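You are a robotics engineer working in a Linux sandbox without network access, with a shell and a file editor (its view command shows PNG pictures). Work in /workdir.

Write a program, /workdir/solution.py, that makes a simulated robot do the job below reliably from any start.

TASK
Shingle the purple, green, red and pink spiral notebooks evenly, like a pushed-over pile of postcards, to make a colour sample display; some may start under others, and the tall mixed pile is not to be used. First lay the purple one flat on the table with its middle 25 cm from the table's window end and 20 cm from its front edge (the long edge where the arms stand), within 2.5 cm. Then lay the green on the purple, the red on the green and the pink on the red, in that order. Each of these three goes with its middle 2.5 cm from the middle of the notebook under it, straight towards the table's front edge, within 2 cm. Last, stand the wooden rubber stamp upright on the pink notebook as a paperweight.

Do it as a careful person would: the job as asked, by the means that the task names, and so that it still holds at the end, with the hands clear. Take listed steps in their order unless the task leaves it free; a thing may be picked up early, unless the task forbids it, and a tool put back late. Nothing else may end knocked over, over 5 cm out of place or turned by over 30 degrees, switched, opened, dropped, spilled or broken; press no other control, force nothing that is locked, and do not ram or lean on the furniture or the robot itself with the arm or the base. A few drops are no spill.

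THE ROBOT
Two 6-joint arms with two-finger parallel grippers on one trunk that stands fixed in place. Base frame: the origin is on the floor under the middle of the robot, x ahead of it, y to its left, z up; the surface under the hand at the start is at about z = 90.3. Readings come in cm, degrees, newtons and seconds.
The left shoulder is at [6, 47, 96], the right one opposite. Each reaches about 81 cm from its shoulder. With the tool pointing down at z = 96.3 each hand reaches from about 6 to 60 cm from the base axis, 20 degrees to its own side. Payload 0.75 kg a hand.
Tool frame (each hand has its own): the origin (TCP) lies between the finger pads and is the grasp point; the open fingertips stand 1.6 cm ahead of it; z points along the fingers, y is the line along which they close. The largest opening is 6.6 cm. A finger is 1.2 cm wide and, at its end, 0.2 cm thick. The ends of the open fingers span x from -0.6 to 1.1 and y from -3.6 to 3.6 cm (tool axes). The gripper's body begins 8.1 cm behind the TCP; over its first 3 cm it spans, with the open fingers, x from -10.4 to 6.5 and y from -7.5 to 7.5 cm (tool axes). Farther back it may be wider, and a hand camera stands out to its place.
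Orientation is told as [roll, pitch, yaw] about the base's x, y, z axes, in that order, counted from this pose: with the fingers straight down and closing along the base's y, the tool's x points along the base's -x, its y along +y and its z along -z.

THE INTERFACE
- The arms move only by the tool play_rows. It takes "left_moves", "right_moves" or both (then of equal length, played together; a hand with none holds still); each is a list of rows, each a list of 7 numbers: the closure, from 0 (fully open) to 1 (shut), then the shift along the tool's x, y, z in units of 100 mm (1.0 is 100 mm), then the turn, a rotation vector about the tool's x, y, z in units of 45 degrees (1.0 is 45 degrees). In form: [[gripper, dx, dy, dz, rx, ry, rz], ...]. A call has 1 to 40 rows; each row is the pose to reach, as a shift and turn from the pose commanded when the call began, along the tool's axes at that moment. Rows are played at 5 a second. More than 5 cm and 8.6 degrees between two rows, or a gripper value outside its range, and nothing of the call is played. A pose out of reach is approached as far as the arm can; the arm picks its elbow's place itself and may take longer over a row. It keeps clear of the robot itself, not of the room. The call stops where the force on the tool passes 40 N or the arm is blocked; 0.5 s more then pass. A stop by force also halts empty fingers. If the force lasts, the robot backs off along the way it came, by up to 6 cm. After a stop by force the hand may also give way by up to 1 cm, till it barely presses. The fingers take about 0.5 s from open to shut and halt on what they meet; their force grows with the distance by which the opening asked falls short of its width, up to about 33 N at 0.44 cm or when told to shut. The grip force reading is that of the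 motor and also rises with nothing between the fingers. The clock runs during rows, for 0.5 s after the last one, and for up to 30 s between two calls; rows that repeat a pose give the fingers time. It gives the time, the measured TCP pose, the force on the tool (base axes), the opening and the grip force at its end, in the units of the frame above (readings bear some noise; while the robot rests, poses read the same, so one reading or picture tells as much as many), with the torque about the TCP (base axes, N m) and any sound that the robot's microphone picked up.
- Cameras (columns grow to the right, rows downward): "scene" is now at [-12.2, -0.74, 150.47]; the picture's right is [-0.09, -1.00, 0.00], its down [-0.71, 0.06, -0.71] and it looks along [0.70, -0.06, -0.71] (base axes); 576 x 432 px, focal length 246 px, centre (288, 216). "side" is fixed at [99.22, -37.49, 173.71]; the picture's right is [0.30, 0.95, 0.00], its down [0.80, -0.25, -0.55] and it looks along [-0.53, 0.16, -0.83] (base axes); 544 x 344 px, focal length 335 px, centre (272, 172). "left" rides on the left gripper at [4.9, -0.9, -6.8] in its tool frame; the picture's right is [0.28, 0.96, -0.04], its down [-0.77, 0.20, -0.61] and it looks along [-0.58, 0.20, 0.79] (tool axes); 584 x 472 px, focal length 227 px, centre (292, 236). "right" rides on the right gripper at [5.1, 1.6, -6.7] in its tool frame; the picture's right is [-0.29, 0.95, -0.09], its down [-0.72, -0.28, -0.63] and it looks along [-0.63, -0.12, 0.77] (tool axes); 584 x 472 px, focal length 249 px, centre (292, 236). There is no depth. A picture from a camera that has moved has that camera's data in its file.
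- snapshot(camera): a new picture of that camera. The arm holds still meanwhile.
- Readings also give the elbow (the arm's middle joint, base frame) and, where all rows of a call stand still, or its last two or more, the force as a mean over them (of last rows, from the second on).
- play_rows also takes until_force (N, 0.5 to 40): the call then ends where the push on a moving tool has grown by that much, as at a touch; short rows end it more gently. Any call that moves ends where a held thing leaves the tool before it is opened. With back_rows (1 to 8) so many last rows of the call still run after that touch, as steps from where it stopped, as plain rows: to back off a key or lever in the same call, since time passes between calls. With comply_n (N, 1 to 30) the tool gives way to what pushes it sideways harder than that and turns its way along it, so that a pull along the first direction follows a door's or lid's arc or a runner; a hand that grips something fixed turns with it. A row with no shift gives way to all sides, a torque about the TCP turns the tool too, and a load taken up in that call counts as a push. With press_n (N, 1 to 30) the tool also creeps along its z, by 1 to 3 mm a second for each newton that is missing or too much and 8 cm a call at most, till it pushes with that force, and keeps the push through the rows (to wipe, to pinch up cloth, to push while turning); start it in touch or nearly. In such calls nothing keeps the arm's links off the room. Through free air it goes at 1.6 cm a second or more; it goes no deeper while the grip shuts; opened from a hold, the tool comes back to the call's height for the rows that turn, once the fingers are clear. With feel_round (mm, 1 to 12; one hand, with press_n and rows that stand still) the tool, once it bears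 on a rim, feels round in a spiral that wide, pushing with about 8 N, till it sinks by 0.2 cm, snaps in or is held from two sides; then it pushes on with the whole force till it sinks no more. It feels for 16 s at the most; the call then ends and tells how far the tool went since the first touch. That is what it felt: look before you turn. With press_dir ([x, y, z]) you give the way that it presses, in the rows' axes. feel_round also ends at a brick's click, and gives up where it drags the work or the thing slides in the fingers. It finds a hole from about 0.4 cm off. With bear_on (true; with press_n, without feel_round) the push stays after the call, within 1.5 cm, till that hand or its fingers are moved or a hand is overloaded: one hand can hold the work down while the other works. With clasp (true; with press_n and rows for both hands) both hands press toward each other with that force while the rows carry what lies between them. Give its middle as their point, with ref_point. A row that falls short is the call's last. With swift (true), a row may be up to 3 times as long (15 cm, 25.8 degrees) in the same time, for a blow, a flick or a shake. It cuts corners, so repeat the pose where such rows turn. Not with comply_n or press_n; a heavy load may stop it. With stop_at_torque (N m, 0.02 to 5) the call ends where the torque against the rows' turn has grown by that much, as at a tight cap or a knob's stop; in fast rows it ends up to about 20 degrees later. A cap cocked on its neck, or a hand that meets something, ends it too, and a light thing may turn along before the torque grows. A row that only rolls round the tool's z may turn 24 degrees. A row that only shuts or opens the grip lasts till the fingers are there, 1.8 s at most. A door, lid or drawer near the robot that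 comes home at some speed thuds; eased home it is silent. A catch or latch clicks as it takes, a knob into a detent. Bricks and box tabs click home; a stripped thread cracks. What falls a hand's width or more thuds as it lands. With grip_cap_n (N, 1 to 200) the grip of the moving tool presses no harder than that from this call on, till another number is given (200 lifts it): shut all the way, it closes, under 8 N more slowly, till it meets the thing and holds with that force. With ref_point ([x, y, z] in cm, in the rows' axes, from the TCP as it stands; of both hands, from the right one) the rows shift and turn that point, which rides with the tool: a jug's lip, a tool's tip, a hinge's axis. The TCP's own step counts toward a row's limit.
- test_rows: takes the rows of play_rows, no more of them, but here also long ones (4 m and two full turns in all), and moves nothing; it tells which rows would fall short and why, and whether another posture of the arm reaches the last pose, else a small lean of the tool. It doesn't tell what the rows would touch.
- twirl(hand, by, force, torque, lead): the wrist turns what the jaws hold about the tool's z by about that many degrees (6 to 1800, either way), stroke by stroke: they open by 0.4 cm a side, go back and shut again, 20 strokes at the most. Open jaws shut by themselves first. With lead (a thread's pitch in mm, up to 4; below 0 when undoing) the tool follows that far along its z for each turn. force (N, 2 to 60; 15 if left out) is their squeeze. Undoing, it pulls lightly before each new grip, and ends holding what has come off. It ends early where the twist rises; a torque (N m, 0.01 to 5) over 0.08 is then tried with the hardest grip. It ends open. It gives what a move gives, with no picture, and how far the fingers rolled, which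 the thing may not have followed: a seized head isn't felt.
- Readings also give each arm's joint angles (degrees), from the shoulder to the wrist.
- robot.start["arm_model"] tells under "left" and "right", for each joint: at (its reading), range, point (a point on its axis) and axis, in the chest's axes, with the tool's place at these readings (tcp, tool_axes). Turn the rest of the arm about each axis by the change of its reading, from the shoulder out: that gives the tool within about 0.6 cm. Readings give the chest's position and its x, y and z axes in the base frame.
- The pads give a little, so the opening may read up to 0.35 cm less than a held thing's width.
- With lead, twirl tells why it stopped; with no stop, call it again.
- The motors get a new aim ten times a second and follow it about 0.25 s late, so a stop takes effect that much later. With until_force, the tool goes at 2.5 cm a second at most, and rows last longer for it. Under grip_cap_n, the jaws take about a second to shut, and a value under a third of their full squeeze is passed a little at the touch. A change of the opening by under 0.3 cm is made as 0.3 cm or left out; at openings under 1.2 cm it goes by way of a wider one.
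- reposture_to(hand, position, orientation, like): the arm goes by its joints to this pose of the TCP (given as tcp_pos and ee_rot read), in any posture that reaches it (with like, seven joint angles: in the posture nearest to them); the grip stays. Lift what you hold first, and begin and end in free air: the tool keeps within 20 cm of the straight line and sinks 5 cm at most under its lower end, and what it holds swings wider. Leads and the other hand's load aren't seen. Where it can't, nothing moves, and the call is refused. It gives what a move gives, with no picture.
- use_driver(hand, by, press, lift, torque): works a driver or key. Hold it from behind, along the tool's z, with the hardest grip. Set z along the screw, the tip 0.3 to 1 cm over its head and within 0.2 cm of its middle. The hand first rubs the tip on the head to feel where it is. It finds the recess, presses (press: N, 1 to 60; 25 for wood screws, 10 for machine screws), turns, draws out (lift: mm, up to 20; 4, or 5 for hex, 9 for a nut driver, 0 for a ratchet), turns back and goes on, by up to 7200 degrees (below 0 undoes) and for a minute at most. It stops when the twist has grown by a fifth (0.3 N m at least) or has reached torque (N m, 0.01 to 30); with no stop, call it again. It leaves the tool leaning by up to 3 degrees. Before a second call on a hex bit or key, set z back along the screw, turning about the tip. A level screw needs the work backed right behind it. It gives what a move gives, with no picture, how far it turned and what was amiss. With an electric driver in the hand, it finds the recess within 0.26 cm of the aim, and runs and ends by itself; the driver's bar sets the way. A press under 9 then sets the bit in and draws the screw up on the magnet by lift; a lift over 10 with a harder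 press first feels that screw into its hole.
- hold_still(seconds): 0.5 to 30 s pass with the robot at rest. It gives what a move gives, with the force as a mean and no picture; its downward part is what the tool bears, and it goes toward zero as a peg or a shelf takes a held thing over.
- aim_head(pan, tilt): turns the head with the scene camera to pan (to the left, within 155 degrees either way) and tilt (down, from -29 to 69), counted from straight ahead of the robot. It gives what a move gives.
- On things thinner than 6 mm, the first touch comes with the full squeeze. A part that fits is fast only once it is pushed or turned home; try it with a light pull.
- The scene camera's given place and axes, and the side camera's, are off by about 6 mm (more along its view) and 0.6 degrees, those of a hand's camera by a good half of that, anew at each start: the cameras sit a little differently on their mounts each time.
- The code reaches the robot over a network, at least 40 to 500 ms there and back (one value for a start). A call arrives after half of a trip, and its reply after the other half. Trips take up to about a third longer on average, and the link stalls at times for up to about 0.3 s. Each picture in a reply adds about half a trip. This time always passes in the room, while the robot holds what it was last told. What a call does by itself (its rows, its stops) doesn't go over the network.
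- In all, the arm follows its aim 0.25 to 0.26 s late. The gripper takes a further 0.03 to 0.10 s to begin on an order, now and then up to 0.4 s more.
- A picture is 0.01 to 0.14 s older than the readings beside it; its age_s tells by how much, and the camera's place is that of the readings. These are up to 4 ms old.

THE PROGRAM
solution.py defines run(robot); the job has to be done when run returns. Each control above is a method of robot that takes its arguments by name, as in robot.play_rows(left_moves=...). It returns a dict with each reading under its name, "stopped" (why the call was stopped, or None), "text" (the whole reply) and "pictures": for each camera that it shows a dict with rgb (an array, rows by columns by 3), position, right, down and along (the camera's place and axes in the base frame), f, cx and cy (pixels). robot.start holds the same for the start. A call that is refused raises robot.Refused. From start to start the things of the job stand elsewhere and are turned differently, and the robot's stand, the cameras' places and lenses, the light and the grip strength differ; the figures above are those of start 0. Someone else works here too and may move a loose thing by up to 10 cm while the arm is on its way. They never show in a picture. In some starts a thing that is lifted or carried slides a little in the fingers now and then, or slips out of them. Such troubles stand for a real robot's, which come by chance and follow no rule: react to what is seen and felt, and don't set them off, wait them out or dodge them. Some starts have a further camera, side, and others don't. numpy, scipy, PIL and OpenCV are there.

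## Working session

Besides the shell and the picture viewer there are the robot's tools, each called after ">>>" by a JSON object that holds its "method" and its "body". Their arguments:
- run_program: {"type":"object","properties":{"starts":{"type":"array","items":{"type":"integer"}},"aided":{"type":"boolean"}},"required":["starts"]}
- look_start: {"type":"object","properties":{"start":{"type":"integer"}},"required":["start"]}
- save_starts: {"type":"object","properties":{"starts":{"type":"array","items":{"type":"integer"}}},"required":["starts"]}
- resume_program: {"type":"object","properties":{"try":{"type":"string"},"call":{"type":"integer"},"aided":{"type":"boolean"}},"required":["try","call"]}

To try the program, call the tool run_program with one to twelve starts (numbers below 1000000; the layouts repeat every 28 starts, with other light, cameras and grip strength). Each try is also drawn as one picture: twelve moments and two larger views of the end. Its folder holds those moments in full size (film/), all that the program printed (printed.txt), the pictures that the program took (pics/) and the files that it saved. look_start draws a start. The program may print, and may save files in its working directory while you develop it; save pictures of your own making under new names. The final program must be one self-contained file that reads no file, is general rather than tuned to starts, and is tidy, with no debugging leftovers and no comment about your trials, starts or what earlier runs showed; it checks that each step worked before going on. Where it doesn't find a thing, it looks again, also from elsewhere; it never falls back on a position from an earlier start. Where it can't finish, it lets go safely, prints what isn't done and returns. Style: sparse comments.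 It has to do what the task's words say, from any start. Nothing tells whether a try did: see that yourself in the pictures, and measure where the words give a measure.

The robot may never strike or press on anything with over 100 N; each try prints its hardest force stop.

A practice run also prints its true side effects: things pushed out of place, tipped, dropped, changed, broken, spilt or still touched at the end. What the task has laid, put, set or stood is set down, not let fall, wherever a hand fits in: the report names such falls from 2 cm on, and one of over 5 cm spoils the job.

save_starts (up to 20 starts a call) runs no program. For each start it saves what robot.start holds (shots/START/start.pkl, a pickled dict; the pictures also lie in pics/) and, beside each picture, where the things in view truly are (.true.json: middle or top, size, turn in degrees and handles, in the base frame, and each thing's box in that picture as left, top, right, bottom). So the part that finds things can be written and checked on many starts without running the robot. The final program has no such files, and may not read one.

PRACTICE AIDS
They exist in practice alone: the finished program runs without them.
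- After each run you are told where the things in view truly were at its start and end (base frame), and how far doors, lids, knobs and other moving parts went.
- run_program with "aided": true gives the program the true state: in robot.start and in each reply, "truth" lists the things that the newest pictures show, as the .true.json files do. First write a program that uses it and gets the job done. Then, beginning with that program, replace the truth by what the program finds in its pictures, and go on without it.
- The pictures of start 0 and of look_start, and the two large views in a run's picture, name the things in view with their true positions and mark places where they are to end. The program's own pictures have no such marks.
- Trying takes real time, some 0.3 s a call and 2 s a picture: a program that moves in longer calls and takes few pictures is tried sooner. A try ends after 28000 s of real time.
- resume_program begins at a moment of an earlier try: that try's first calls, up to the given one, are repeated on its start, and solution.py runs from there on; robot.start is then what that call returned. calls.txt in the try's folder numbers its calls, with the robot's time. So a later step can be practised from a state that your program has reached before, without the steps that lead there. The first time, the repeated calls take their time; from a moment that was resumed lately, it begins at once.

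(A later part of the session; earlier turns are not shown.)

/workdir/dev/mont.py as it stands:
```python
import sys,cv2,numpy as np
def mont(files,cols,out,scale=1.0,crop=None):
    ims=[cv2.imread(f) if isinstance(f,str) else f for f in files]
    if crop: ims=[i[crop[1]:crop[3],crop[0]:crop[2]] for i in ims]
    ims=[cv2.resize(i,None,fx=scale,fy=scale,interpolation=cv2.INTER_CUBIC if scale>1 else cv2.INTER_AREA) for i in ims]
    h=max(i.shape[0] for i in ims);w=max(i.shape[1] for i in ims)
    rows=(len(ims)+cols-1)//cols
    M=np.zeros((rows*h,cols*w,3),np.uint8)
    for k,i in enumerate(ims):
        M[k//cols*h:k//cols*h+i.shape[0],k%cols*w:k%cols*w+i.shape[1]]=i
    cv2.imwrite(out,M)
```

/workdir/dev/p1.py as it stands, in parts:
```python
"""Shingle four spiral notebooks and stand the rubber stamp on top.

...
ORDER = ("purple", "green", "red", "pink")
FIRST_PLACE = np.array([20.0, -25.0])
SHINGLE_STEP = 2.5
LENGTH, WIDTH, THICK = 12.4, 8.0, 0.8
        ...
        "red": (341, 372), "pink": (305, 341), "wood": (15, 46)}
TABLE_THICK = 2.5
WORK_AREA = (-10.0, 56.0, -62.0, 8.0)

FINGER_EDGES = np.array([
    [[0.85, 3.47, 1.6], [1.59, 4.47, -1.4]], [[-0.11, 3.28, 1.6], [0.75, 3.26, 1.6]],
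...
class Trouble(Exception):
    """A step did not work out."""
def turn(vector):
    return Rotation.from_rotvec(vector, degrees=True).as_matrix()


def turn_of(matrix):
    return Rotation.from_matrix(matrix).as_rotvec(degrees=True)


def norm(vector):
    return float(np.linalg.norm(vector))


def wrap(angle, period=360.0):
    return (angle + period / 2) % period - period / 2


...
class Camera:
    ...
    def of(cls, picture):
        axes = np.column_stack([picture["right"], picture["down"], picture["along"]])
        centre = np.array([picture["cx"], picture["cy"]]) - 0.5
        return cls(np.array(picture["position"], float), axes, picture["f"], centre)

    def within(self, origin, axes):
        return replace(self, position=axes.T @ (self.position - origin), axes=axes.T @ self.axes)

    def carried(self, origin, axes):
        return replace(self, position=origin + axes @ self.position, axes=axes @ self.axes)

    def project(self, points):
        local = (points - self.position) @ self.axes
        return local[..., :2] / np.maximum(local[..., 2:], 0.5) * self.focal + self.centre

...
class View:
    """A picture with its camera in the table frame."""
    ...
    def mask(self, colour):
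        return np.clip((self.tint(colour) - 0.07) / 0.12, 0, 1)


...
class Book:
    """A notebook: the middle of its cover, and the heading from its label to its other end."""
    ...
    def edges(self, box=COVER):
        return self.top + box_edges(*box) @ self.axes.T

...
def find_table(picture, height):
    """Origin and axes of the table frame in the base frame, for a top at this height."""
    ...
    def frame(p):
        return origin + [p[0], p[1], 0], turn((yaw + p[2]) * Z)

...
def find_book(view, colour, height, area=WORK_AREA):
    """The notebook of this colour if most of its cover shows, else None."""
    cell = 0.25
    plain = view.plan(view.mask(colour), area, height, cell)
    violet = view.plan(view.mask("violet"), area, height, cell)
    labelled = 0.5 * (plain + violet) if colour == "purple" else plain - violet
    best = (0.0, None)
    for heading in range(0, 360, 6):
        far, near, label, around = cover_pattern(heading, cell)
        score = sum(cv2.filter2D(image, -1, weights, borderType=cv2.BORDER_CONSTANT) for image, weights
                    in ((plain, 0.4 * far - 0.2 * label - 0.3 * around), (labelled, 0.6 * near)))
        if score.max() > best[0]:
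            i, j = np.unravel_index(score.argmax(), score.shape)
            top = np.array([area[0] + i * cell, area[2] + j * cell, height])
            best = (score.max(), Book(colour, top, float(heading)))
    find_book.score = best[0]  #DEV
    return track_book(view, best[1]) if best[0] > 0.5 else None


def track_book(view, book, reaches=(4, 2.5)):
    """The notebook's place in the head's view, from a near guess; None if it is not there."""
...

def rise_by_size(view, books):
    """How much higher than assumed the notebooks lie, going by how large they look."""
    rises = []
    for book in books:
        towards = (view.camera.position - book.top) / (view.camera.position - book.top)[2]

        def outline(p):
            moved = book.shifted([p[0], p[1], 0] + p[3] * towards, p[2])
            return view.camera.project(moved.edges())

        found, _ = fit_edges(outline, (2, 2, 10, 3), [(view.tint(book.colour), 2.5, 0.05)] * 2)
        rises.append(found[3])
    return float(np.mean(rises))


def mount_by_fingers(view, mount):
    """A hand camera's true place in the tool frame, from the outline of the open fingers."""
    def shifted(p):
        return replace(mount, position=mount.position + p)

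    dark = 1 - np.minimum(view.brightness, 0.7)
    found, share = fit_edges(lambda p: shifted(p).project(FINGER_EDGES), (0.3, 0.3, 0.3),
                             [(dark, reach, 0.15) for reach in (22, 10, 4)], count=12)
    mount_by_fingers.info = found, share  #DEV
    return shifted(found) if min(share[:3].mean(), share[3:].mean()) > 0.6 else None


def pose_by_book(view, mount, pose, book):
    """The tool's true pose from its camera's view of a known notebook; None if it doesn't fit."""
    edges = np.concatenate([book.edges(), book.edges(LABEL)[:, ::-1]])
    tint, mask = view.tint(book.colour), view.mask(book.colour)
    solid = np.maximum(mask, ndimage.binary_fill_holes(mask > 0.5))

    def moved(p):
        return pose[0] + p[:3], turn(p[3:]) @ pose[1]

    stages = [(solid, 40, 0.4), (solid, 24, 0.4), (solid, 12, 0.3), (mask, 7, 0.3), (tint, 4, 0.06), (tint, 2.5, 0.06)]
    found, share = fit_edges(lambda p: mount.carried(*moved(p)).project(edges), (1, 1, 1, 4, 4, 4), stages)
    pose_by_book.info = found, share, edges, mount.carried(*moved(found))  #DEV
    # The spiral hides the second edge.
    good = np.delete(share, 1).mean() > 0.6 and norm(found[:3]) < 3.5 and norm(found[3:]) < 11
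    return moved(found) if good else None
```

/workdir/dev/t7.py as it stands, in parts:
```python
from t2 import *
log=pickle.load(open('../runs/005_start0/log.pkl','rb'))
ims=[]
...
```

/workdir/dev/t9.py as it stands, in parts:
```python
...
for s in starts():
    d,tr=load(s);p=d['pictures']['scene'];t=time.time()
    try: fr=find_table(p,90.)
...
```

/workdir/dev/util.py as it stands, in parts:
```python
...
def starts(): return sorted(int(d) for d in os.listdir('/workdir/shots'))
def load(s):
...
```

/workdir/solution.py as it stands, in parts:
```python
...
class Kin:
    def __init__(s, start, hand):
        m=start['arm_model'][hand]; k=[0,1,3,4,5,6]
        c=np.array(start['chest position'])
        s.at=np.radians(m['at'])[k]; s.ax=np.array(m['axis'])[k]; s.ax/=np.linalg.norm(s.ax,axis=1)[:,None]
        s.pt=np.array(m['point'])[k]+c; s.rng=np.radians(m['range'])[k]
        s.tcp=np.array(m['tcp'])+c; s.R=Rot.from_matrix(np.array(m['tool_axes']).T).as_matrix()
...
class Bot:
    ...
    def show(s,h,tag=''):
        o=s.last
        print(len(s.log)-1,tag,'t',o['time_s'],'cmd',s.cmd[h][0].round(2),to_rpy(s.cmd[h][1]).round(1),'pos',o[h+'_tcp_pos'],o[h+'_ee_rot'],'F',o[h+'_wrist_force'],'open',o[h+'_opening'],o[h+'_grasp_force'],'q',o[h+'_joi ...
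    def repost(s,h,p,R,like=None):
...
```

```bash
cd /workdir/dev; python3 - <<'E'
s=open('p1.py').read()
a=s.index('def rise_by_size'); b=s.index('def mount_by_fingers')
s=s[:a]+s[b:]
s=s.replace('if best[0] > 0.5 else None','if best[0] > 0.6 else None').replace('TABLE_THICK = 2.5','TABLE_THICK = 2.2')
s=s.replace('''def pose_by_book(view, mount, pose, book):''','''def pose_by_book(view, mount, pose, book):''')
s=s.replace('''        return pose[0] + p[:3], turn(p[3:]) @ pose[1]''','''        return pose.position + p[:3], turn(p[3:]) @ pose.axes''')
s=s.replace('''FINGER_EDGES = np''','''KNOB_HEIGHT, KNOB_RADIUS = 6.3, 1.38

DOWN = np.diag([-1.0, 1.0, -1.0])
FINGERTIP = np.array([0.3, 0.0, 1.6])
WRIST = 20.0
OPEN = 6.6
FINGER_EDGES = np''')
s+='''

def find_stamp(view, floor=0.0, area=WORK_AREA):
    """The foot of the upright stamp, or None."""
    cell = 0.25
    wood = view.mask("wood")

    def at(height):
        return view.plan(wood, area, floor + height, cell)

    knob = at(KNOB_HEIGHT)
    handle = np.mean([at(height) for height in np.linspace(1.0, KNOB_HEIGHT + 1.0, 8)], axis=0)
    score = handle - 0.4 * (np.roll(knob, 10, axis=1) + np.roll(knob, -10, axis=1) + at(KNOB_HEIGHT + 2.6))
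    score[:max(0, int(-area[0] / cell))] = 0
    i, j = np.unravel_index(score.argmax(), score.shape)
    find_stamp.score = score.max()  #DEV
    return np.array([area[0] + i * cell, area[2] + j * cell, floor]) if score.max() > 0.5 else None
'''
open('p1.py','w').write(s)
E
cat > p2.py <<'E'
from p1 import *  #DEV


def tool_axes(tilt, yaw, roll=0.0):
    """Fingers tilted below the horizon; the jaws close sideways at roll 0, up and down at 90."""
    return turn(yaw * Z) @ turn((tilt - 90) * Y) @ DOWN @ turn(roll * Z)


@dataclass(frozen=True, eq=False)
class Pose:
    position: np.ndarray
    axes: np.ndarray
    opening: float = OPEN

    @property
    def tip(self):
        return self.position + self.axes @ FINGERTIP

    def shifted(self, by, **changes):
        return replace(self, position=self.position + by, **changes)

    def steps_to(self, goal, pace):
        shift, swing = goal.position - self.position, turn_of(goal.axes @ self.axes.T)
        spread = goal.opening - self.opening
        count = int(max(norm(shift) / pace, norm(swing) / 8.0, abs(spread) / 2 / pace)) + 1
        return [Pose(self.position + s * shift, turn(s * swing) @ self.axes, self.opening + s * spread)
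                for s in np.arange(1, count + 1) / count]

    def row_to(self, goal):
        shift = self.axes.T @ (goal.position - self.position)
        closure = np.clip(1 - goal.opening / OPEN, 0, 1)
        return np.r_[closure, shift / 10, turn_of(self.axes.T @ goal.axes) / 45].tolist()


class Arm:
    """An arm moved by true poses in the table frame; offset and twist correct its readings."""

    def __init__(self, robot, name, table):
        self.robot, self.name, self.table = robot, name, table
        self.side = 1 if name == "left" else -1
        self.reply = robot.start
        self.aim = replace(self.reading, opening=OPEN)
        self.offset, self.twist = np.zeros(3), np.eye(3)
        self.mount = None

    @property
    def reading(self):
        position, angles, opening = (self.reply[f"{self.name}_{key}"] for key in ("tcp_pos", "ee_rot", "opening"))
        axes = Rotation.from_euler("xyz", angles, degrees=True).as_matrix() @ DOWN
        return Pose(np.array(position, float), axes, opening)

    @property
    def pose(self):
        (origin, axes), reading = self.table, self.reading
        return Pose(axes.T @ (reading.position - origin) + self.offset,
                    self.twist @ axes.T @ reading.axes, reading.opening)

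    @property
    def shoulder(self):
        start, (origin, axes) = self.robot.start, self.table
        return axes.T @ (np.add(start["chest position"], start["arm_model"][self.name]["point"][1]) - origin)

    def as_read(self, pose):
        origin, axes = self.table
        return Pose(origin + axes @ (pose.position - self.offset), axes @ self.twist.T @ pose.axes, pose.opening)

    def stretch(self, pose):
        return norm(pose.position - WRIST * pose.axes[:, 2] - self.shoulder)

    def bearing(self, point):
        x, y, _ = point - self.shoulder
        return np.degrees(np.arctan2(y, x))

    def pointing(self, tip, tilt, opening):
        """The fingertips at this place, leaning away from the shoulder."""
        axes = tool_axes(tilt, self.bearing(tip))
        return Pose(tip - axes @ FINGERTIP, axes, opening)

    def pinching(self, tip, tilt, yaw, opening):
        """One finger above the other, the lower one's tip at this place."""
        axes = tool_axes(tilt, yaw, 90 * self.side)
        half_gap = self.side * max(opening, THICK) / 2 * Y
        return Pose(tip + axes @ (half_gap - FINGERTIP), axes, opening)

    def move(self, *poses, pace=4.0, pause=0, **options):
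        path = [self.aim]
        for pose in poses:
            path += path[-1].steps_to(self.as_read(pose), pace)
        path = path[1:] + path[-1:] * pause
        while path:
            part, path = path[:40], path[40:]
            rows = [self.aim.row_to(pose) for pose in part]
            self.reply = self.robot.play_rows(**{f"{self.name}_moves": rows}, **options)
            self.aim = part[-1]
            if self.reply["stopped"]:
                self.resync()
                raise Trouble(f"the {self.name} arm stopped: {self.reply['stopped']}")

    def resync(self):
        self.aim = replace(self.reading, opening=self.aim.opening)

    def settle(self, *poses, within=0.2, **options):
        """Move, then take out what the soft joints leave short of the last pose."""
        self.move(*poses, **options)
        goal = poses[-1]
        for _ in range(4):
            self.resync()
            if norm(goal.tip - self.pose.tip) < within and norm(turn_of(goal.axes @ self.pose.axes.T)) < 7 * within:
                break
            self.move(goal)

    def press(self, *poses, force, **options):
        down = self.aim.axes.T @ -Z
        self.move(*poses, press_n=force, press_dir=down.tolist(), **options)

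    def look(self):
        picture = self.robot.snapshot(camera=self.name)["pictures"][self.name]
        pose, reading = self.pose, self.reading
        mount = self.mount or Camera.of(picture).within(reading.position, reading.axes)
        view = View(picture["rgb"], mount.carried(pose.position, pose.axes))
        if self.mount is None and reading.opening > OPEN - 0.2:
            self.mount = mount_by_fingers(view, mount)
            note("mount", self.name, *mount_by_fingers.info)  #DEV
            view.camera = (self.mount or mount).carried(pose.position, pose.axes)
        return view

    def align(self, book):
        """Correct the readings by the hand camera's view of a notebook whose place is known."""
        view, pose = self.look(), self.pose
        true = pose_by_book(view, view.camera.within(pose.position, pose.axes), pose, book)
        note("align", self.name, book.colour, *pose_by_book.info[:2])  #DEV
        draw(view, pose_by_book.info[3].project(pose_by_book.info[2]))  #DEV
        if true is None:
            raise Trouble(f"the {book.colour} notebook is not where it was")
        self.offset = self.offset + true[0] - pose.position
        self.twist = true[1] @ pose.axes.T @ self.twist
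        note("  bias", self.offset, turn_of(self.twist), self.reply[self.name + "_joint angles"])  #DEV

    def park(self):
        position = self.shoulder + [22.0, -5.0 * self.side, 16.0]
        pose = self.pose
        if norm(pose.position - position) > 4:
            self.move(pose.shifted(max(0.0, 16 - pose.position[2]) * Z, opening=self.aim.opening),
                      Pose(position, tool_axes(80, 0.0)), pace=4.8)
E
cat > p3.py <<'E'
from p2 import *  #DEV


class Job:
    def __init__(self, robot):
        self.robot = robot
        self.table = None
        self.arms = []
        self.laid = []
        self.heights = {}

    def head_picture(self):
        return self.robot.snapshot(camera="scene")["pictures"]["scene"]

    def look(self):
        picture = self.head_picture()
        return View(picture["rgb"], Camera.of(picture).within(*self.table))

    def survey(self):
        self.arms = [Arm(self.robot, name, (90.0 * Z, np.eye(3))) for name in ("left", "right")]
        for arm in self.arms:
            arm.park()
        self.robot.aim_head(pan=0, tilt=48)
        self.table = find_table(self.head_picture(), 90.0)
        for arm in self.arms:
            arm.table = self.table
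        view = self.look()
        for colour in ORDER:
            self.heights[colour] = 2 * THICK if find_book(view, colour, 2 * THICK) else THICK
            note(colour, find_book.score)  #DEV

    def locate(self, colour):
        view = self.look()
        book = find_book(view, colour, self.heights[colour])
        note("find", colour, find_book.score)  #DEV
        if book is None:
            for arm in self.arms:
                arm.park()
            view = self.look()
            book = find_book(view, colour, self.heights[colour])
            note("find again", colour, find_book.score)  #DEV
        if book is None:
            raise Trouble(f"the {colour} notebook is not to be seen")
        seen(view, book, "locate")  #DEV
        return book

    def track(self, book):
        view = self.look()
        found = track_book(view, book, (6, 4, 2.5))
        seen(view, found or book, "track" if found else "LOST")  #DEV
        if found is None:
            raise Trouble(f"the {book.colour} notebook is not where it was")
        return found

    def plan(self, book, goal):
        """The arm for this notebook, and the place at the front edge where to pinch it."""
        side = 1 if book.top[1] > goal[1] else -1
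        brink = np.array([2.6, goal[1] + side * np.clip(abs(book.top[1] - goal[1]), 12.0, 14.0), book.top[2]])

        def strain(arm):
            return max(arm.stretch(arm.pinching(brink - 5 * X, 12, book.skew, OPEN)),
                       arm.stretch(arm.pinching(goal - 5 * X + 6 * Z, 25, 0.0, 0.0)))

        note("strain", [strain(a) for a in self.arms])  #DEV
        return min(self.arms, key=strain), brink

    def slide(self, arm, book, goal):
        spot = book.top + 2.0 * X
        touch = arm.pointing(spot, 65, 0.0)
        arm.move(touch.shifted(10 * Z, opening=OPEN))
        arm.align(book)
        arm.settle(touch.shifted(1.0 * Z), within=0.4, pace=2.5)
        arm.press(touch.shifted(0.5 * Z), force=3, pause=8)
        state(arm, "pressed")  #DEV
        book = self.track(book)
        arm.press(touch.shifted(0.5 * Z + goal - book.top), force=3, pace=1.0)
        state(arm, "dragged")  #DEV
        arm.move(touch.shifted(3.5 * Z + goal - book.top), pace=1.0)
        arm.resync()
        arm.move(touch.shifted(8 * Z + goal - book.top))
        state(arm, "lifted")  #DEV
        return book.shifted(goal - book.top)

    def pinch(self, arm, book, depth):
        axes = tool_axes(25, book.skew, 90 * arm.side)
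        ahead = turn(book.skew * Z) @ X
        arm.move(Pose(book.top - 11 * ahead + 7.5 * Z - 1.75 * axes[:, 0], axes))
        book = self.track(book)
        arm.align(book)
        ahead = turn(book.skew * Z) @ X
        tip = book.top - THICK * Z - (LENGTH / 2 - depth) * ahead
        under = arm.pinching(tip - 1.2 * Z, 12, book.skew, 5.0)
        arm.settle(under.shifted(-3 * ahead), within=0.5, pace=2.5)
        arm.settle(under, pace=1.0)
        state(arm, "under")  #DEV
        arm.look()  #DEV
        arm.move(arm.pinching(tip + 2.4 * Z, 12, book.skew, 1.6), arm.pinching(tip + 2.8 * Z, 12, book.skew, 0.0),
                 pace=0.7, pause=1)
        state(arm, "shut")  #DEV
        if not 0.3 < arm.pose.opening < 1.1:
            raise Trouble("the pinch missed")
        return book, tip

    def lay(self, colour):
        level = len(self.laid) * THICK
        goal = self.laid[-1].top - SHINGLE_STEP * X + THICK * Z if self.laid else np.append(FIRST_PLACE, THICK)
        book = self.locate(colour)
        arm, brink = self.plan(book, goal)
        for other in self.arms:
            if other is not arm:
                other.park()
        if book.top[0] > 3.6:
            book = self.slide(arm, book, brink)
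        depth = 1.25 if book.top[2] > 1.5 * THICK else 1.8
        book, tip = self.pinch(arm, book, depth)
        reach = LENGTH - depth

        def holding(far, tilt, yaw=0.0):
            return arm.pinching(far - reach * tool_axes(tilt, yaw)[:, 2], tilt, yaw, 0.0)

        height = max(level, book.top[2] - THICK) + 2.0
        far = goal + LENGTH / 2 * X - THICK * Z
        start = book.top[0] + LENGTH / 2
        arm.move(holding(np.array([start + 1, book.top[1], height + 0.5]), 12),
                 holding(np.array([start + 1, far[1], height]), 12), pace=1.5)
        state(arm, "carried")  #DEV
        arm.look()  #DEV
        arm.settle(holding(far + 2.0 * Z, 25), pace=1.5, within=0.5)
        state(arm, "over")  #DEV
        pose = arm.pose
        held = Book(colour, pose.tip + pose.axes @ [0, arm.side * THICK / 2, LENGTH / 2 - depth],
                    book.heading - book.skew, 25.0)
        note("held guess", held.top)  #DEV
        self.track(held)
        arm.look()  #DEV
        arm.settle(holding(far + 0.6 * Z, 25), pace=1.0, within=0.3)
        state(arm, "down")  #DEV
        tip = far + 0.6 * Z - reach * tool_axes(25, 0.0)[:, 2]
        low = np.array([tip[0] - 0.5, tip[1], max(level, 1.0)])
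        arm.move(arm.pinching(tip - 0.3 * Z, 25, 0.0, 1.6), arm.pinching(low, 31, 0.0, OPEN), pace=0.45)
        state(arm, "lowered")  #DEV
        arm.look()  #DEV
        arm.move(arm.pinching(low - (depth + 2) * X, 31, 0.0, OPEN), pace=0.5)
        axes = tool_axes(31, 0.0, 90 * arm.side)
        arm.move(arm.pinching(low - 6 * X + 4 * Z, 31, 0.0, OPEN), Pose(np.array([-4.0, far[1], 13.0]), axes))
        self.laid.append(self.track(Book(colour, goal, held.heading)))

    def stamp(self):
        foot = find_stamp(self.look())
        note("stamp", foot, find_stamp.score)  #DEV
        pink = self.laid[-1]
        goal = pink.top + 1.5 * X
        arm = min(self.arms, key=lambda a: max(norm(p - a.shoulder) for p in (foot, goal)))
        for other in self.arms:
            if other is not arm:
                other.park()

        def grip(at, tilt, opening):
            axes = tool_axes(tilt, arm.bearing(at))
            return Pose(at + (KNOB_HEIGHT - 0.3) * Z - axes @ [0.4, 0, -0.4], axes, opening)

        tilt = next((t for t in (60, 55, 50, 45, 40) if arm.stretch(grip(foot + 5 * Z, t, OPEN)) < 58.5), 35)
        note("tilt", tilt, arm.name, arm.stretch(grip(foot + 5 * Z, tilt, OPEN)))  #DEV
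        arm.move(arm.pointing(pink.top + 10 * Z, 65, OPEN))
        arm.align(pink)
        take = grip(foot, tilt, OPEN)
        back = -take.axes[:, 2]
        arm.settle(take.shifted(9 * back), within=0.5)
        arm.look()
        arm.settle(take.shifted(5 * back), within=0.5)
        arm.look()
        arm.settle(take, pace=1.5)
        arm.look()
        arm.move(grip(foot, tilt, 0.0), pace=0.7, pause=1)
        state(arm, "stamp shut")  #DEV
        arm.look()
        arm.move(grip(foot + (goal[2] + 2.5) * Z, tilt, 0.0), pace=1.5)
        arm.settle(grip(goal + 1.5 * Z, tilt, 0.0), pace=1.5, within=0.3)
        state(arm, "stamp over")  #DEV
        arm.look()
        arm.press(grip(goal + 0.7 * Z, tilt, 0.0), force=1, pace=0.4, pause=10)
        state(arm, "stamp down")  #DEV
        arm.look()
        arm.resync()
        pose = arm.pose
        arm.move(replace(pose, opening=OPEN), pace=0.6)
        arm.move(pose.shifted(-6 * pose.axes[:, 2], opening=OPEN), pace=1.5)
        arm.park()
        self.look()


def run(robot):
    robot = Spy(robot)  #DEV
    job = Job(robot)
    try:
        job.survey()
        for colour in ORDER:
            job.lay(colour)
        job.stamp()
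    except Trouble as trouble:
        print(trouble)
        note("TROUBLE", str(trouble))  #DEV
        job.look()
    finally:  #DEV
        robot.save()  #DEV
E
cat > spy.py <<'E'


import pickle, time
np.set_printoptions(precision=2, suppress=True, linewidth=250)
SPY = []


class Spy:
    def __init__(s, robot):
        s.r = robot; s.start = robot.start; s.log = []; s.f = open('notes.txt', 'w'); s.t = 0; s.frame = None; s.before = None
        SPY.append(s); s.add('start', {}, robot.start); s.cpu = time.process_time()

    def things(s, o):
        tr = o.get('truth') or []
        if s.frame is None and tr:
            tab = [t for t in tr if 'table' in t['name']][0]; zt = tab['top'][2]
            top = sorted([t for t in tr if t['name'] == 'spiral notebook' and zt + .7 < t['centre'][2] < zt + 2], key=lambda t: t['centre'][1])
            if len(top) == 2:
                v = np.array(top[1]['centre']) - top[0]['centre']; v[2] = 0; v /= np.linalg.norm(v); u = np.array([v[1], -v[0], 0])
                s.frame = np.array(tab['top']) - 28 * u + 25 * v, np.column_stack([u, v, Z])
                note('true frame', s.frame[0], np.degrees(np.arctan2(u[1], u[0])))
        if s.frame is None: return []
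        yaw = np.degrees(np.arctan2(s.frame[1][1, 0], s.frame[1][0, 0]))
        return [(t['name'][0], s.frame[1].T @ (np.array(t['centre']) - s.frame[0]), wrap(t['yaw'] - yaw + 90, 180), t['tilt']) for t in tr if t['name'] in ('spiral notebook', 'rubber stamp')]

    def add(s, name, k, o):
        s.t = o.get('time_s', s.t)
        keep = dict(o)
        keep['pictures'] = {c: {**p, 'rgb': cv2.imencode('.png', np.ascontiguousarray(p['rgb']))[1]} for c, p in (o.get('pictures') or {}).items()}
        s.log.append((name, k, keep))
        if o.get('stopped'): note('STOPPED', o['stopped'])
        for w in ('thud', 'sound', 'hear'):
            if w in o.get('text', '') and name != 'start':
                note('SOUND', [l for l in o['text'].splitlines() if w in l]); break
        if o.get('pictures'):
            s.now = s.things(o)
            new = [t for t in s.now if not any(norm(t[1] - b[1]) < .25 and abs(t[2] - b[2]) < 2 and t[0] == b[0] for b in s.before or [])]
            s.before = (s.before or [])[-12:] + new
            if new: note('   truth', *[f"{t[0]}{t[1].round(1)} y{t[2]:.0f} t{t[3]}" for t in new])

    def __getattr__(s, name):
        f = getattr(s.r, name)
        if name == 'Refused': return f
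        def call(**k):
            o = f(**k); s.add(name, k, o); return o
        return call

    def save(s):
        note('cpu', time.process_time() - s.cpu); s.f.close()
        pickle.dump(s.log, open('log.pkl', 'wb'))


def note(*a):
    s = SPY[-1]
    print(len(s.log) - 1, '%.0fs' % s.t, *[np.round(v, 2) if isinstance(v, (float, np.floating, np.ndarray)) or (isinstance(v, list) and v and isinstance(v[0], float)) else v for v in a], file=s.f, flush=True)


def state(arm, tag):
    o = arm.reply
    note(tag, arm.name, 'tip', arm.pose.tip, 'F', o[arm.name + '_wrist_force'], 'open', o[arm.name + '_opening'])


def draw(view, segments):
    k = 2
    im = cv2.resize(view.rgb.clip(0, 255).astype(np.uint8)[..., ::-1], None, fx=k, fy=k)
    for a, b in segments:
        cv2.line(im, tuple(np.clip((a + .5) * k, -9999, 9999).astype(int).tolist()), tuple(np.clip((b + .5) * k, -9999, 9999).astype(int).tolist()), (0, 255, 255), 1)
    cv2.imwrite('d%03d.jpg' % (len(SPY[-1].log) - 1), im)


def seen(view, book, tag):
    near = sorted([t for t in SPY[-1].now if t[0] == 's'], key=lambda t: norm((t[1] + .4 * Z - book.top) * [1, 1, 3]))
    err = ('err', book.top - .4 * Z - near[0][1], wrap(book.heading - near[0][2], 180)) if near else ()
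    note(tag, book.colour, book.top, book.heading, track_book.share, *err)
    draw(view, view.camera.project(book.edges()))
E
cat > build.py <<'E'
import sys,re
dev=len(sys.argv)>1
s=''
for f in ('p1','p2','p3'):
    for l in open(f'/workdir/dev/{f}.py'):
        if re.match(r'from p\d import',l): continue
        if l.rstrip().endswith('#DEV') and not dev: continue
        s+=l
if dev: s+=open('/workdir/dev/spy.py').read()
for f in sys.argv[2:]: s+=open(f).read()
open('/workdir/solution.py','w').write(s)
compile(s,'solution.py','exec');print(len(s.splitlines()),'lines')
E
python3 build.py dev
cat > t11.py <<'E'
from p1 import *
from util import *
np.set_printoptions(precision=2,suppress=True,linewidth=220)
A=[]
for s in starts():
    d,tr=load(s);p=d['pictures']['scene']
    fr=find_table(p,90.);v=View(p['rgb'],Camera.of(p).within(*fr))
    f=find_stamp(v);q=np.array(tr['stamp']['centre'])-tr['corner'];t=np.array([q@tr['u'],q@tr['v'],0])
    print(s,'%.2f'%find_stamp.score,None if f is None else (f-t)[:2],end=' | ')
E
python3 t11.py
```

```text
754 lines
0 1.00 [ 0.69 -0.58] | 1 1.00 [-0.22  0.39] | 2 0.17 None | 3 1.00 [-0.02 -0.45] | 4 1.00 [ 1.44 -0.83] | 5 0.57 [-2.69  1.01] | 6 1.00 [-0.69  0.98] | 7 0.21 None | 8 1.00 [ 0.22 -0.26] | 9 1.00 [-1.29  1.04] | 10 1.00 [-0.28  0.65] | 11 1.00 [-0.45  0.01] | 12 1.00 [ 0.19 -0.25] | 13 1.00 [-1.07  0.67] | 14 1.00 [ 0.26 -0.53] | 15 0.38 None | 16 1.00 [-0.03 -0.55] | 17 0.28 None | 18 1.00 [-1.12  0.65] | 19 0.42 None | 20 1.00 [ 0.23 -0.01] | 21 1.00 [-0.03 -0.33] | 22 0.50 [-0.2   0.44] | 23 1.00 [-0.23 -0.58] | 24 1.00 [ 0.38 -0.34] | 25 1.00 [-0.02 -0.33] | 26 1.00 [-1.2   0.26] | 27 1.00 [-0.5   0.27] | 28 1.00 [ 1.09 -0.83] | 57 1.00 [ 1.53 -0.61] | 86 0.23 None | 115 1.00 [-0.02  0.05] | 144 1.00 [ 1.44 -1.33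] | 1013 1.00 [ 1.06 -1.24] | 2022 1.00 [-1.44  0.73] | 3031 0.34 None | 40040 1.00 [ 0.19 -0.58] | 50049 1.00 [-0.07  0.42] | 600058 0.45 None | 700067 1.00 [0.05 0.26] | 
```

>>> {"method": "run_program", "body": {"starts": [0], "aided": true}}

```text
start 0: the program ran to its end; ended at 11 s after 9 calls; force stops 0; side effects: none; picture: runs/006_start0/film.png
truly, at the start (base frame, cm): spiral notebook middle [39.7, -28.6, 91.5], turned -91.0 degrees; packing table window end top [55.8, -15.6, 90.3], turned -91.0 degrees; spiral notebook middle [41.2, -28.7, 90.7], turned -91.0 degrees; spiral notebook middle [40.0, -1.6, 91.5], turned -91.0 degrees; spiral notebook middle [41.5, -1.3, 90.7], turned -91.0 degrees; rubber stamp middle [63.3, -20.6, 94.2], turned -87.0 degrees; notebook cover middle [40.0, -1.5, 91.9], turned to -0.0 degrees (shut 0.0, open 185.0); notebook cover middle [41.5, -1.5, 91.1], turned to -0.0 degrees (shut 0.0, open 185.0); notebook cover middle [39.7, -28.5, 91.9], turned to -0.0 degrees (shut 0.0, open 185.0); notebook cover middle [41.2, -28.5, 91.1], turned to -0.0 degrees (shut 0.0, open 185.0); tape end middle [38.7, -61.9, 100.9], its own corners [[34.3, -60.6, 99.2], [34.3, -63.0, 99.2], [43.0, -63.1, 102.9], [43.0, -60.7, 102.9]], 100% lying open; tape reel middle [44.0, -62.0, 97.7], turned to 0.1 degrees (shut 0.0, open 360.0); tape dispenser middle [42.0, -61.9, 94.9], turned -91.0 degrees; wire nippers middle [61.8, -48.1, 90.8], turned -94.0 degrees; nipper handle middle [60.2, -51.9, 90.8], turned to -0.0 degrees (shut 0.0, open 16.0)
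truly, at the end (base frame, cm): spiral notebook middle [39.7, -28.6, 91.5], turned -91.0 degrees; packing table window end top [55.8, -15.6, 90.3], turned -91.0 degrees; spiral notebook middle [41.2, -28.7, 90.7], turned -91.0 degrees; spiral notebook middle [40.0, -1.6, 91.5], turned -91.0 degrees; spiral notebook middle [41.5, -1.3, 90.7], turned -91.0 degrees; rubber stamp middle [63.3, -20.6, 94.2], turned -87.0 degrees; notebook cover middle [39.7, -28.5, 91.9], turned to -0.0 degrees (shut 0.0, open 185.0); notebook cover middle [41.2, -28.5, 91.1], turned to -0.0 degrees (shut 0.0, open 185.0); notebook cover middle [40.0, -1.5, 91.9], turned to -0.0 degrees (shut 0.0, open 185.0); notebook cover middle [41.5, -1.5, 91.1], turned to -0.0 degrees (shut 0.0, open 185.0); wire nippers middle [61.8, -48.1, 90.8], turned -94.0 degrees; nipper handle middle [60.2, -51.9, 90.8], turned to -0.0 degrees (shut 0.0, open 16.0); tape reel middle [44.0, -62.0, 97.7], turned to 0.1 degrees (shut 0.0, open 360.0); tape dispenser middle [42.0, -61.9, 94.9], turned -91.0 degrees; ink pad middle [72.7, -6.7, 91.1], turned -129.0 degrees; marker pen middle [79.5, -27.2, 91.2], turned -73.0 degrees
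truly, parts that move: notebook cover turns from 0 (shut) to 185 (open) degrees: -0 at the start, -0 to -0 on the way, -0 at the end; notebook cover turns from 0 (shut) to 185 (open) degrees: -0 at the start, -0 to -0 on the way, -0 at the end; notebook cover turns from 0 (shut) to 185 (open) degrees: -0 at the start, -0 to -0 on the way, -0 at the end; notebook cover turns from 0 (shut) to 185 (open) degrees: -0 at the start, -0 to -0 on the way, -0 at the end; tape reel turns from 0 (shut) to 360 (open) degrees: 0.1 at the start, 0.1 to 0.1 on the way, 0.1 at the end; nipper handle turns from 0 (shut) to 16 (open) degrees: -0 at the start, -0 to -0 on the way, -0 at the end
the purple notebook is not where it was
```

```bash
cd /workdir/runs/006_start0; cat notes.txt; ls; cd ../../dev; python3 -c "
from mont import mont;import glob
mont(sorted(glob.glob('../runs/006_start0/d*.jpg')),2,'/tmp/a.png',0.65)"
```

```text
0 0s true frame [28.08  9.71 90.3 ] -0.64
0 0s    truth s[ 12.  -38.2   1.2] y-0 t0 s[ 13.5 -38.3   0.4] y-0 t0 s[ 12.  -11.2   1.2] y-0 t0 s[ 13.5 -10.9   0.4] y-0 t0 r[ 35.6 -29.9   3.9] y4 t0
5 5s purple 0.89
5 5s green 0.0
5 5s red 0.75
5 5s pink 0.6
6 5s find purple 0.89
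6 5s locate purple [ 12.02 -38.23   1.6 ] 0.29 [1. 1. 1. 1.] err [-0.02 -0.05 -0.  ] 0.65
6 5s strain [74.5  38.94]
8 10s mount right [ 0.36  0.   -0.46] [1.   1.   0.75 1.   1.   0.92]
8 10s align right purple [ 0.32  1.15 -0.34 -0.04 -1.76  1.6 ] [1.  0.2 0.  0.4 0.  0.  0.  0. ]
8 10s TROUBLE the purple notebook is not where it was
9 10s cpu 2.07
calls.txt
d006.jpg
d008.jpg
film
film.png
log.pkl
notes.txt
pics
printed.txt
solution.py
```

View /tmp/a.png

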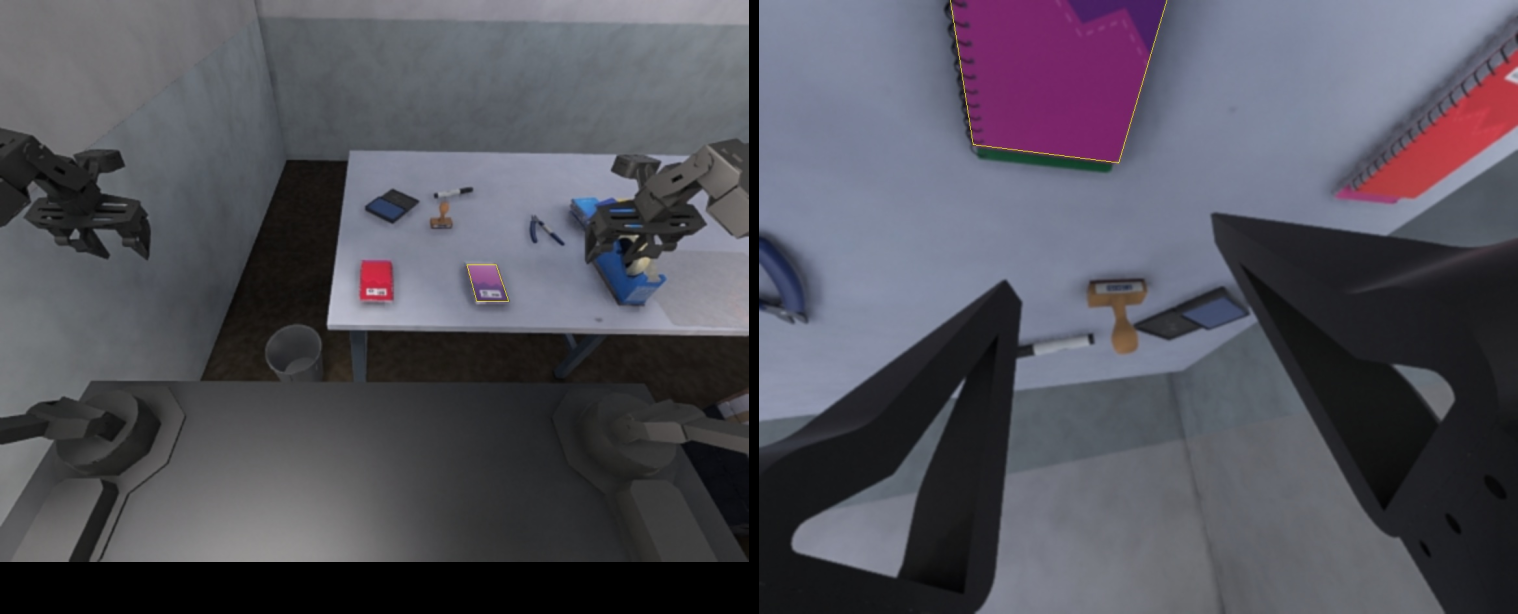

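```bash
cd /workdir/dev; python3 - <<'E'
s=open('p3.py').read()
s=s.replace('''        arm.move(touch.shifted(10 * Z, opening=OPEN))
''','''        arm.move(Pose(book.top - 16 * touch.axes[:, 2], touch.axes))
''')
s=s.replace('''        arm.move(arm.pointing(pink.top + 10 * Z, 65, OPEN))
''','''        axes = tool_axes(tilt, arm.bearing(pink.top))
        arm.move(Pose(pink.top - 15 * axes[:, 2], axes))
''')
open('p3.py','w').write(s)
s=open('p1.py').read()
s=s.replace('''    labelled = 0.5 * (plain + violet) if colour == "purple" else plain - violet
''','''    labelled = 0.5 * (plain + violet) if colour == "purple" else plain - violet
    # Half of the purple cover is nearly pink; the violet beside it gives it away.
    foreign = plain + 4 * violet if colour == "pink" else plain
''').replace('''in ((plain, 0.4 * far - 0.2 * label - 0.3 * around), (labelled, 0.6 * near)))''','''in ((plain, 0.4 * far - 0.2 * label), (labelled, 0.6 * near), (foreign, -0.3 * around)))''')
open('p1.py','w').write(s)
E
python3 build.py dev
cat > dv.py <<'E'
import sys,glob,cv2,pickle,numpy as np
from mont import mont
# dv.py run cols scale n n n ... (drawn picture if there is one); scene pictures are cropped
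run=glob.glob(f'/workdir/runs/{int(sys.argv[1]):03d}_*')[0]
log=pickle.load(open(run+'/log.pkl','rb'));ims=[]
for n in map(int,sys.argv[4:]):
    (c,p),=list(log[n][2]['pictures'].items())[:1]
    im=cv2.imread(f'{run}/d{n:03d}.jpg') if glob.glob(f'{run}/d{n:03d}.jpg') else cv2.resize(cv2.imdecode(p['rgb'],1)[...,::-1],None,fx=2,fy=2)
    if c=='scene': im=cv2.resize(im[160:632,290:874],None,fx=2,fy=2,interpolation=cv2.INTER_CUBIC)
    cv2.putText(im,str(n),(5,55),0,2,(0,255,255),4);ims.append(im)
mont(ims,int(sys.argv[2]),'/tmp/a.png',float(sys.argv[3]))
E
```

```text
757 lines
```

>>> {"method": "run_program", "body": {"starts": [0], "aided": true}}

```text
start 0: the program ran to its end; ended at 141 s after 111 calls; force stops 0; side effects: none; picture: runs/007_start0/film.png
truly, at the start (base frame, cm): spiral notebook middle [39.7, -28.6, 91.5], turned -91.0 degrees; packing table window end top [55.8, -15.6, 90.3], turned -91.0 degrees; spiral notebook middle [41.2, -28.7, 90.7], turned -91.0 degrees; spiral notebook middle [40.0, -1.6, 91.5], turned -91.0 degrees; spiral notebook middle [41.5, -1.3, 90.7], turned -91.0 degrees; rubber stamp middle [63.3, -20.6, 94.2], turned -87.0 degrees; notebook cover middle [40.0, -1.5, 91.9], turned to -0.0 degrees (shut 0.0, open 185.0); notebook cover middle [41.5, -1.5, 91.1], turned to -0.0 degrees (shut 0.0, open 185.0); notebook cover middle [39.7, -28.5, 91.9], turned to -0.0 degrees (shut 0.0, open 185.0); notebook cover middle [41.2, -28.5, 91.1], turned to -0.0 degrees (shut 0.0, open 185.0); tape end middle [38.7, -61.9, 100.9], its own corners [[34.3, -60.6, 99.2], [34.3, -63.0, 99.2], [43.0, -63.1, 102.9], [43.0, -60.7, 102.9]], 100% lying open; tape reel middle [44.0, -62.0, 97.7], turned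 to 0.1 degrees (shut 0.0, open 360.0); tape dispenser middle [42.0, -61.9, 94.9], turned -91.0 degrees; wire nippers middle [61.8, -48.1, 90.8], turned -94.0 degrees; nipper handle middle [60.2, -51.9, 90.8], turned to -0.0 degrees (shut 0.0, open 16.0)
truly, at the end (base frame, cm): spiral notebook middle [48.9, -15.2, 90.7], turned -88.0 degrees; packing table window end top [55.8, -15.6, 90.3], turned -91.0 degrees; spiral notebook middle [45.4, -14.9, 91.5], turned -91.0 degrees; spiral notebook middle [42.9, -15.0, 92.3], turned -89.0 degrees; spiral notebook middle [32.3, -1.6, 90.7], turned -90.0 degrees; rubber stamp middle [63.3, -20.6, 94.2], turned -87.0 degrees; notebook cover middle [32.3, -1.8, 91.1], turned to -0.0 degrees (shut 0.0, open 185.0); notebook cover middle [42.9, -14.8, 92.7], turned to -0.0 degrees (shut 0.0, open 185.0); notebook cover middle [45.4, -14.8, 91.9], turned to -0.0 degrees (shut 0.0, open 185.0); notebook cover middle [48.9, -15.0, 91.1], turned to -0.0 degrees (shut 0.0, open 185.0)
truly, parts that move: notebook cover turns from 0 (shut) to 185 (open) degrees: -0 at the start, -0 to -0 on the way, -0 at the end; notebook cover turns from 0 (shut) to 185 (open) degrees: -0 at the start, -0 to -0 on the way, -0 at the end; notebook cover turns from 0 (shut) to 185 (open) degrees: -0 at the start, -0 to -0 on the way, -0 at the end; notebook cover turns from 0 (shut) to 185 (open) degrees: -0 at the start, -0 to -0 on the way, -0 at the end; tape reel turns from 0 (shut) to 360 (open) degrees: 0.1 at the start, 0.1 to 0.1 on the way, 0.1 at the end; nipper handle turns from 0 (shut) to 16 (open) degrees: -0 at the start, -0 to -0 on the way, -0 at the end; notebook cover turns from 0 (shut) to 185 (open) degrees: -0 at the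 start, -0 to -0 on the way, -0 at the end; notebook cover turns from 0 (shut) to 185 (open) degrees: -0 at the start, -0 to -0 on the way, -0 at the end
the pink notebook is not where it was
```

```bash
cd /workdir/runs/007_start0; cat notes.txt
```

```text
0 0s true frame [28.08  9.71 90.3 ] -0.64
0 0s    truth s[ 12.  -38.2   1.2] y-0 t0 s[ 13.5 -38.3   0.4] y-0 t0 s[ 12.  -11.2   1.2] y-0 t0 s[ 13.5 -10.9   0.4] y-0 t0 r[ 35.6 -29.9   3.9] y4 t0
5 5s purple 0.88
5 5s green 0.0
5 5s red 0.75
5 5s pink 0.47
6 5s find purple 0.88
6 5s locate purple [ 11.98 -38.21   1.6 ] 0.22 [1. 1. 1. 1.] err [-0.06 -0.03 -0.  ] 0.58
6 5s strain [74.45 38.93]
8 11s mount right [ 0.32 -0.01 -0.43] [1. 1. 1. 1. 1. 1.]
8 11s align right purple [ 0.2   1.36 -0.38 -0.46 -2.71  1.26] [1.  1.  0.8 1.  1.  1.  1.  1. ]
8 11s   bias [ 0.2   1.36 -0.38] [-0.46 -2.71  1.26] [ 30.5 -23.6   0.  115.8  -1.3  62.3   3.1]
11 16s pressed right tip [ 14.44 -37.98   1.56] F [ 0.9  2.  10. ] open 0.0
12 16s track purple [ 12.07 -38.16   1.6 ] 0.81 [0.4 0.7 1.  1. ] err [-0.08  0.02 -0.  ] 1.17
13 19s dragged right tip [  5.59 -37.91   1.5 ] F [13.3  6.4  6.7] open 0.0
15 22s lifted right tip [  4.53 -38.32   9.51] F [ 1.7  0.  -9.4] open 0.0
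17 25s    truth s[  2.4 -38.3   1.2] y-0 t0 s[  3.9 -38.4   0.4] y-0 t0
17 25s track purple [  2.37 -38.33   1.6 ] -0.62 [1.  0.6 1.  1. ] err [-0.08 -0.05 -0.  ] -0.26
18 25s align right purple [-0.69  0.56 -0.33 -0.14  2.83  0.82] [1.   0.25 0.9  1.   1.   1.   1.   1.  ]
18 25s   bias [-0.49  1.92 -0.71] [-0.54  0.12  2.09] [102.6 -18.7   0.  142.9 -60.5  85.1  38.7]
23 31s under right tip [ -1.95 -38.29   1.94] F [  0.2  10.9 -11.4] open 5.02
25 33s shut right tip [ -2.47 -38.6    3.85] F [ 1.9 -0.2 -6.7] open 0.68
26 36s carried right tip [ -1.44 -25.46   5.78] F [ -0.1 -11.6   2.1] open 0.68
27 36s    truth s[  3.3 -25.1   4.7] y2 t12
29 40s over right tip [ 16.21 -24.9    7.13] F [ -8.4 -12.5   0.7] open 0.68
29 40s held guess [ 20.86 -24.88   5.39]
30 40s    truth s[ 20.7 -24.5   5.2] y3 t25
30 40s track purple [ 21.98 -24.53   4.86] 3.61 [0.9 0.  0.1 1. ] err [ 1.29 -0.05 -0.74] 0.97
33 43s down right tip [ 16.39 -24.96   5.7 ] F [3.  1.6 5.3] open 0.68
34 45s lowered right tip [ 16.93 -25.38   3.51] F [ -9.  -10.8   1.5] open 6.6
35 45s    truth s[ 21.  -24.8   0.9] y4 t5
38 50s    truth s[ 21.1 -24.7   0.4] y3 t0
38 50s track purple [ 21.05 -24.65   0.8 ] 3.75 [1. 1. 1. 1.] err [-0.05  0.03 -0.  ] 1.11
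39 50s find green 0.81
39 50s locate green [  4.16 -38.43   0.8 ] -0.04 [0.85 1.   0.5  0.05] err [ 0.21 -0.06 -0.  ] 0.32
39 50s strain [74.56 38.85]
41 54s align right green [ 0.94 -0.69  0.48  0.55 -2.41 -1.1 ] [1.  1.  0.7 1.  1.  1.  1.  1. ]
41 54s   bias [ 0.46  1.23 -0.24] [-0.03 -2.3   0.99] [ 33.8 -37.5   0.  126.8  -0.8  65.8   1.2]
43 58s pressed right tip [  6.35 -38.31   0.89] F [-1.   1.7  9. ] open 0.0
44 58s track green [  3.98 -38.26   0.8 ] 0.18 [0.65 0.6  1.   1.  ] err [-0.07  0.01 -0.  ] 0.54
45 60s dragged right tip [  5.41 -38.48   0.89] F [14.1  4.9  9.2] open 0.0
47 62s lifted right tip [  4.79 -38.64   8.71] F [ 2.1 -0.8 -9.4] open 0.0
49 65s    truth s[  2.4 -38.9   0.4] y-0 t0
49 65s track green [  2.49 -38.83   0.8 ] -0.21 [1.   0.65 0.85 1.  ] err [ 0.14  0.05 -0.  ] 0.15
50 65s align right green [-0.8   0.53 -0.55 -0.63  2.5   1.72] [1.   0.15 0.8  1.   1.   1.   1.   1.  ]
50 65s   bias [-0.35  1.76 -0.78] [-0.61  0.21  2.72] [103.  -16.1   0.  143.6 -60.7  84.7  41.3]
56 72s under right tip [ -1.32 -38.78   1.16] F [  1.3   0.3 -11. ] open 4.96
58 74s shut right tip [ -1.76 -38.96   3.06] F [  3.   -1.2 -11.8] open 0.68
59 78s carried right tip [ -0.74 -24.74   5.89] F [  0.4 -11.6   1.6] open 0.68
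60 78s    truth s[  3.4 -24.4   5. ] y1 t12
62 82s over right tip [ 15.32 -24.71   7.62] F [-3.2 -1.9 -3.2] open 0.68
62 82s held guess [ 19.46 -24.72   6.08]
63 82s    truth s[ 19.2 -24.4   6.1] y1 t25
63 82s track green [ 20.69 -24.63   5.51] 1.83 [0.75 0.25 0.1  1.  ] err [ 1.5  -0.24 -0.99] 1.19
66 84s down right tip [ 15.4  -24.72   6.1 ] F [0.4 0.2 3.7] open 0.68
67 87s lowered right tip [ 16.05 -24.91   3.53] F [ -8.4 -11.4   1.1] open 6.6
68 87s    truth s[ 19.4 -24.5   1.5] y2 t3
71 91s    truth s[ 17.6 -24.4   1.2] y-0 t0
71 91s track green [ 17.45 -24.42   1.6 ] 0.0 [1. 1. 1. 1.] err [-0.14 -0.   -0.  ] 0.37
72 91s    truth s[ 12.  -11.2   1.2] y-0 t0
72 91s find red 0.75
72 91s locate red [ 11.95 -11.14   1.6 ] 0.6 [0. 1. 1. 1.] err [-0.1   0.04 -0.  ] 0.96
72 91s strain [63.19 47.28]
74 95s    truth s[ 13.5 -10.9   0.4] y-0 t0
74 95s align right red [ 0.38  0.03  0.72  0.67 -2.7  -1.32] [0. 1. 1. 1. 1. 1. 1. 1.]
74 95s   bias [ 0.03  1.8  -0.07] [-0.   -2.5   1.39] [53.4  9.8  0.  80.5 -2.7 65.   4.3]
77 101s pressed right tip [ 14.36 -10.64   1.84] F [1.1 1.5 7.8] open 0.0
78 101s    truth r[ 35.6 -29.9   3.9] y4 t0
78 101s track red [ 12.02 -10.96   1.6 ] 0.93 [0.  0.8 1.  1. ] err [-0.12  0.11 -0.  ] 1.29
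79 104s dragged right tip [  5.73 -10.94   1.84] F [11.3 15.  10.6] open 0.0
81 106s lifted right tip [  4.47 -11.33   9.75] F [-0.4 -1.  -8.7] open 0.0
83 109s    truth s[  2.7 -11.6   1.2] y-0 t0 s[  4.3 -11.3   0.4] y1 t0
83 109s track red [  3.45 -11.61   1.6 ] 1.07 [1.   1.   0.   0.65] err [ 0.71 -0.03 -0.  ] 1.44
84 109s align right red [ 0.48 -0.17 -0.45 -0.54  2.14  2.02] [1.   0.15 0.8  1.   1.   1.   1.   1.  ]
84 109s   bias [ 0.51  1.62 -0.52] [-0.47 -0.36  3.42] [ 95.1  26.3   0.   83.  -63.2  85.8  22.7]
91 117s under right tip [ -0.94 -11.69   1.92] F [ 1.2  7.9 -8.2] open 5.02
93 119s shut right tip [ -1.44 -11.69   3.74] F [ 2.1 -0.3 -8.8] open 0.68
94 122s carried right tip [ -0.23 -24.28   6.61] F [ 0.6 14.  -6.3] open 0.68
95 122s    truth s[  4.  -24.4   5.1] y-0 t14
97 126s over right tip [ 11.17 -24.44   8.52] F [-2.  -0.2 -9. ] open 0.68
97 126s held guess [ 15.8  -24.43   6.74]
98 126s    truth s[ 15.  -24.3   6.1] y1 t27
98 126s track red [ 15.72 -24.08   6.78] 2.59 [0.7 0.5 0.2 1. ] err [0.72 0.26 0.28] 1.95
102 130s down right tip [ 11.26 -24.42   7.24] F [2.1 1.7 5.4] open 0.68
103 132s lowered right tip [ 11.87 -24.72   4.05] F [ -7.  -12.1   2.6] open 6.6
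104 132s    truth s[ 21.1 -24.7   0.4] y3 t0 s[ 15.1 -24.5   2. ] y2 t0
107 136s track red [ 15.08 -24.52   2.4 ] 1.55 [1. 1. 1. 1.] err [-0.01  0.03  0.  ] -0.09
108 136s find pink 0.69
108 136s locate pink [  4.43 -11.62   0.8 ] 180.58 [1. 1. 1. 1.] err [ 0.08 -0.36 -0.  ] -0.06
108 136s strain [62.97 46.75]
110 140s align right pink [-0.22 -0.33  0.52  2.56 -0.74 -1.52] [1.  1.  1.  1.  0.  0.2 0.1 0. ]
110 140s TROUBLE the pink notebook is not where it was
111 140s cpu 6.8
```

```bash
cd /workdir/dev; python3 dv.py 7 3 0.45 30 63 83 74 110 84
```

```text
(no output)
```

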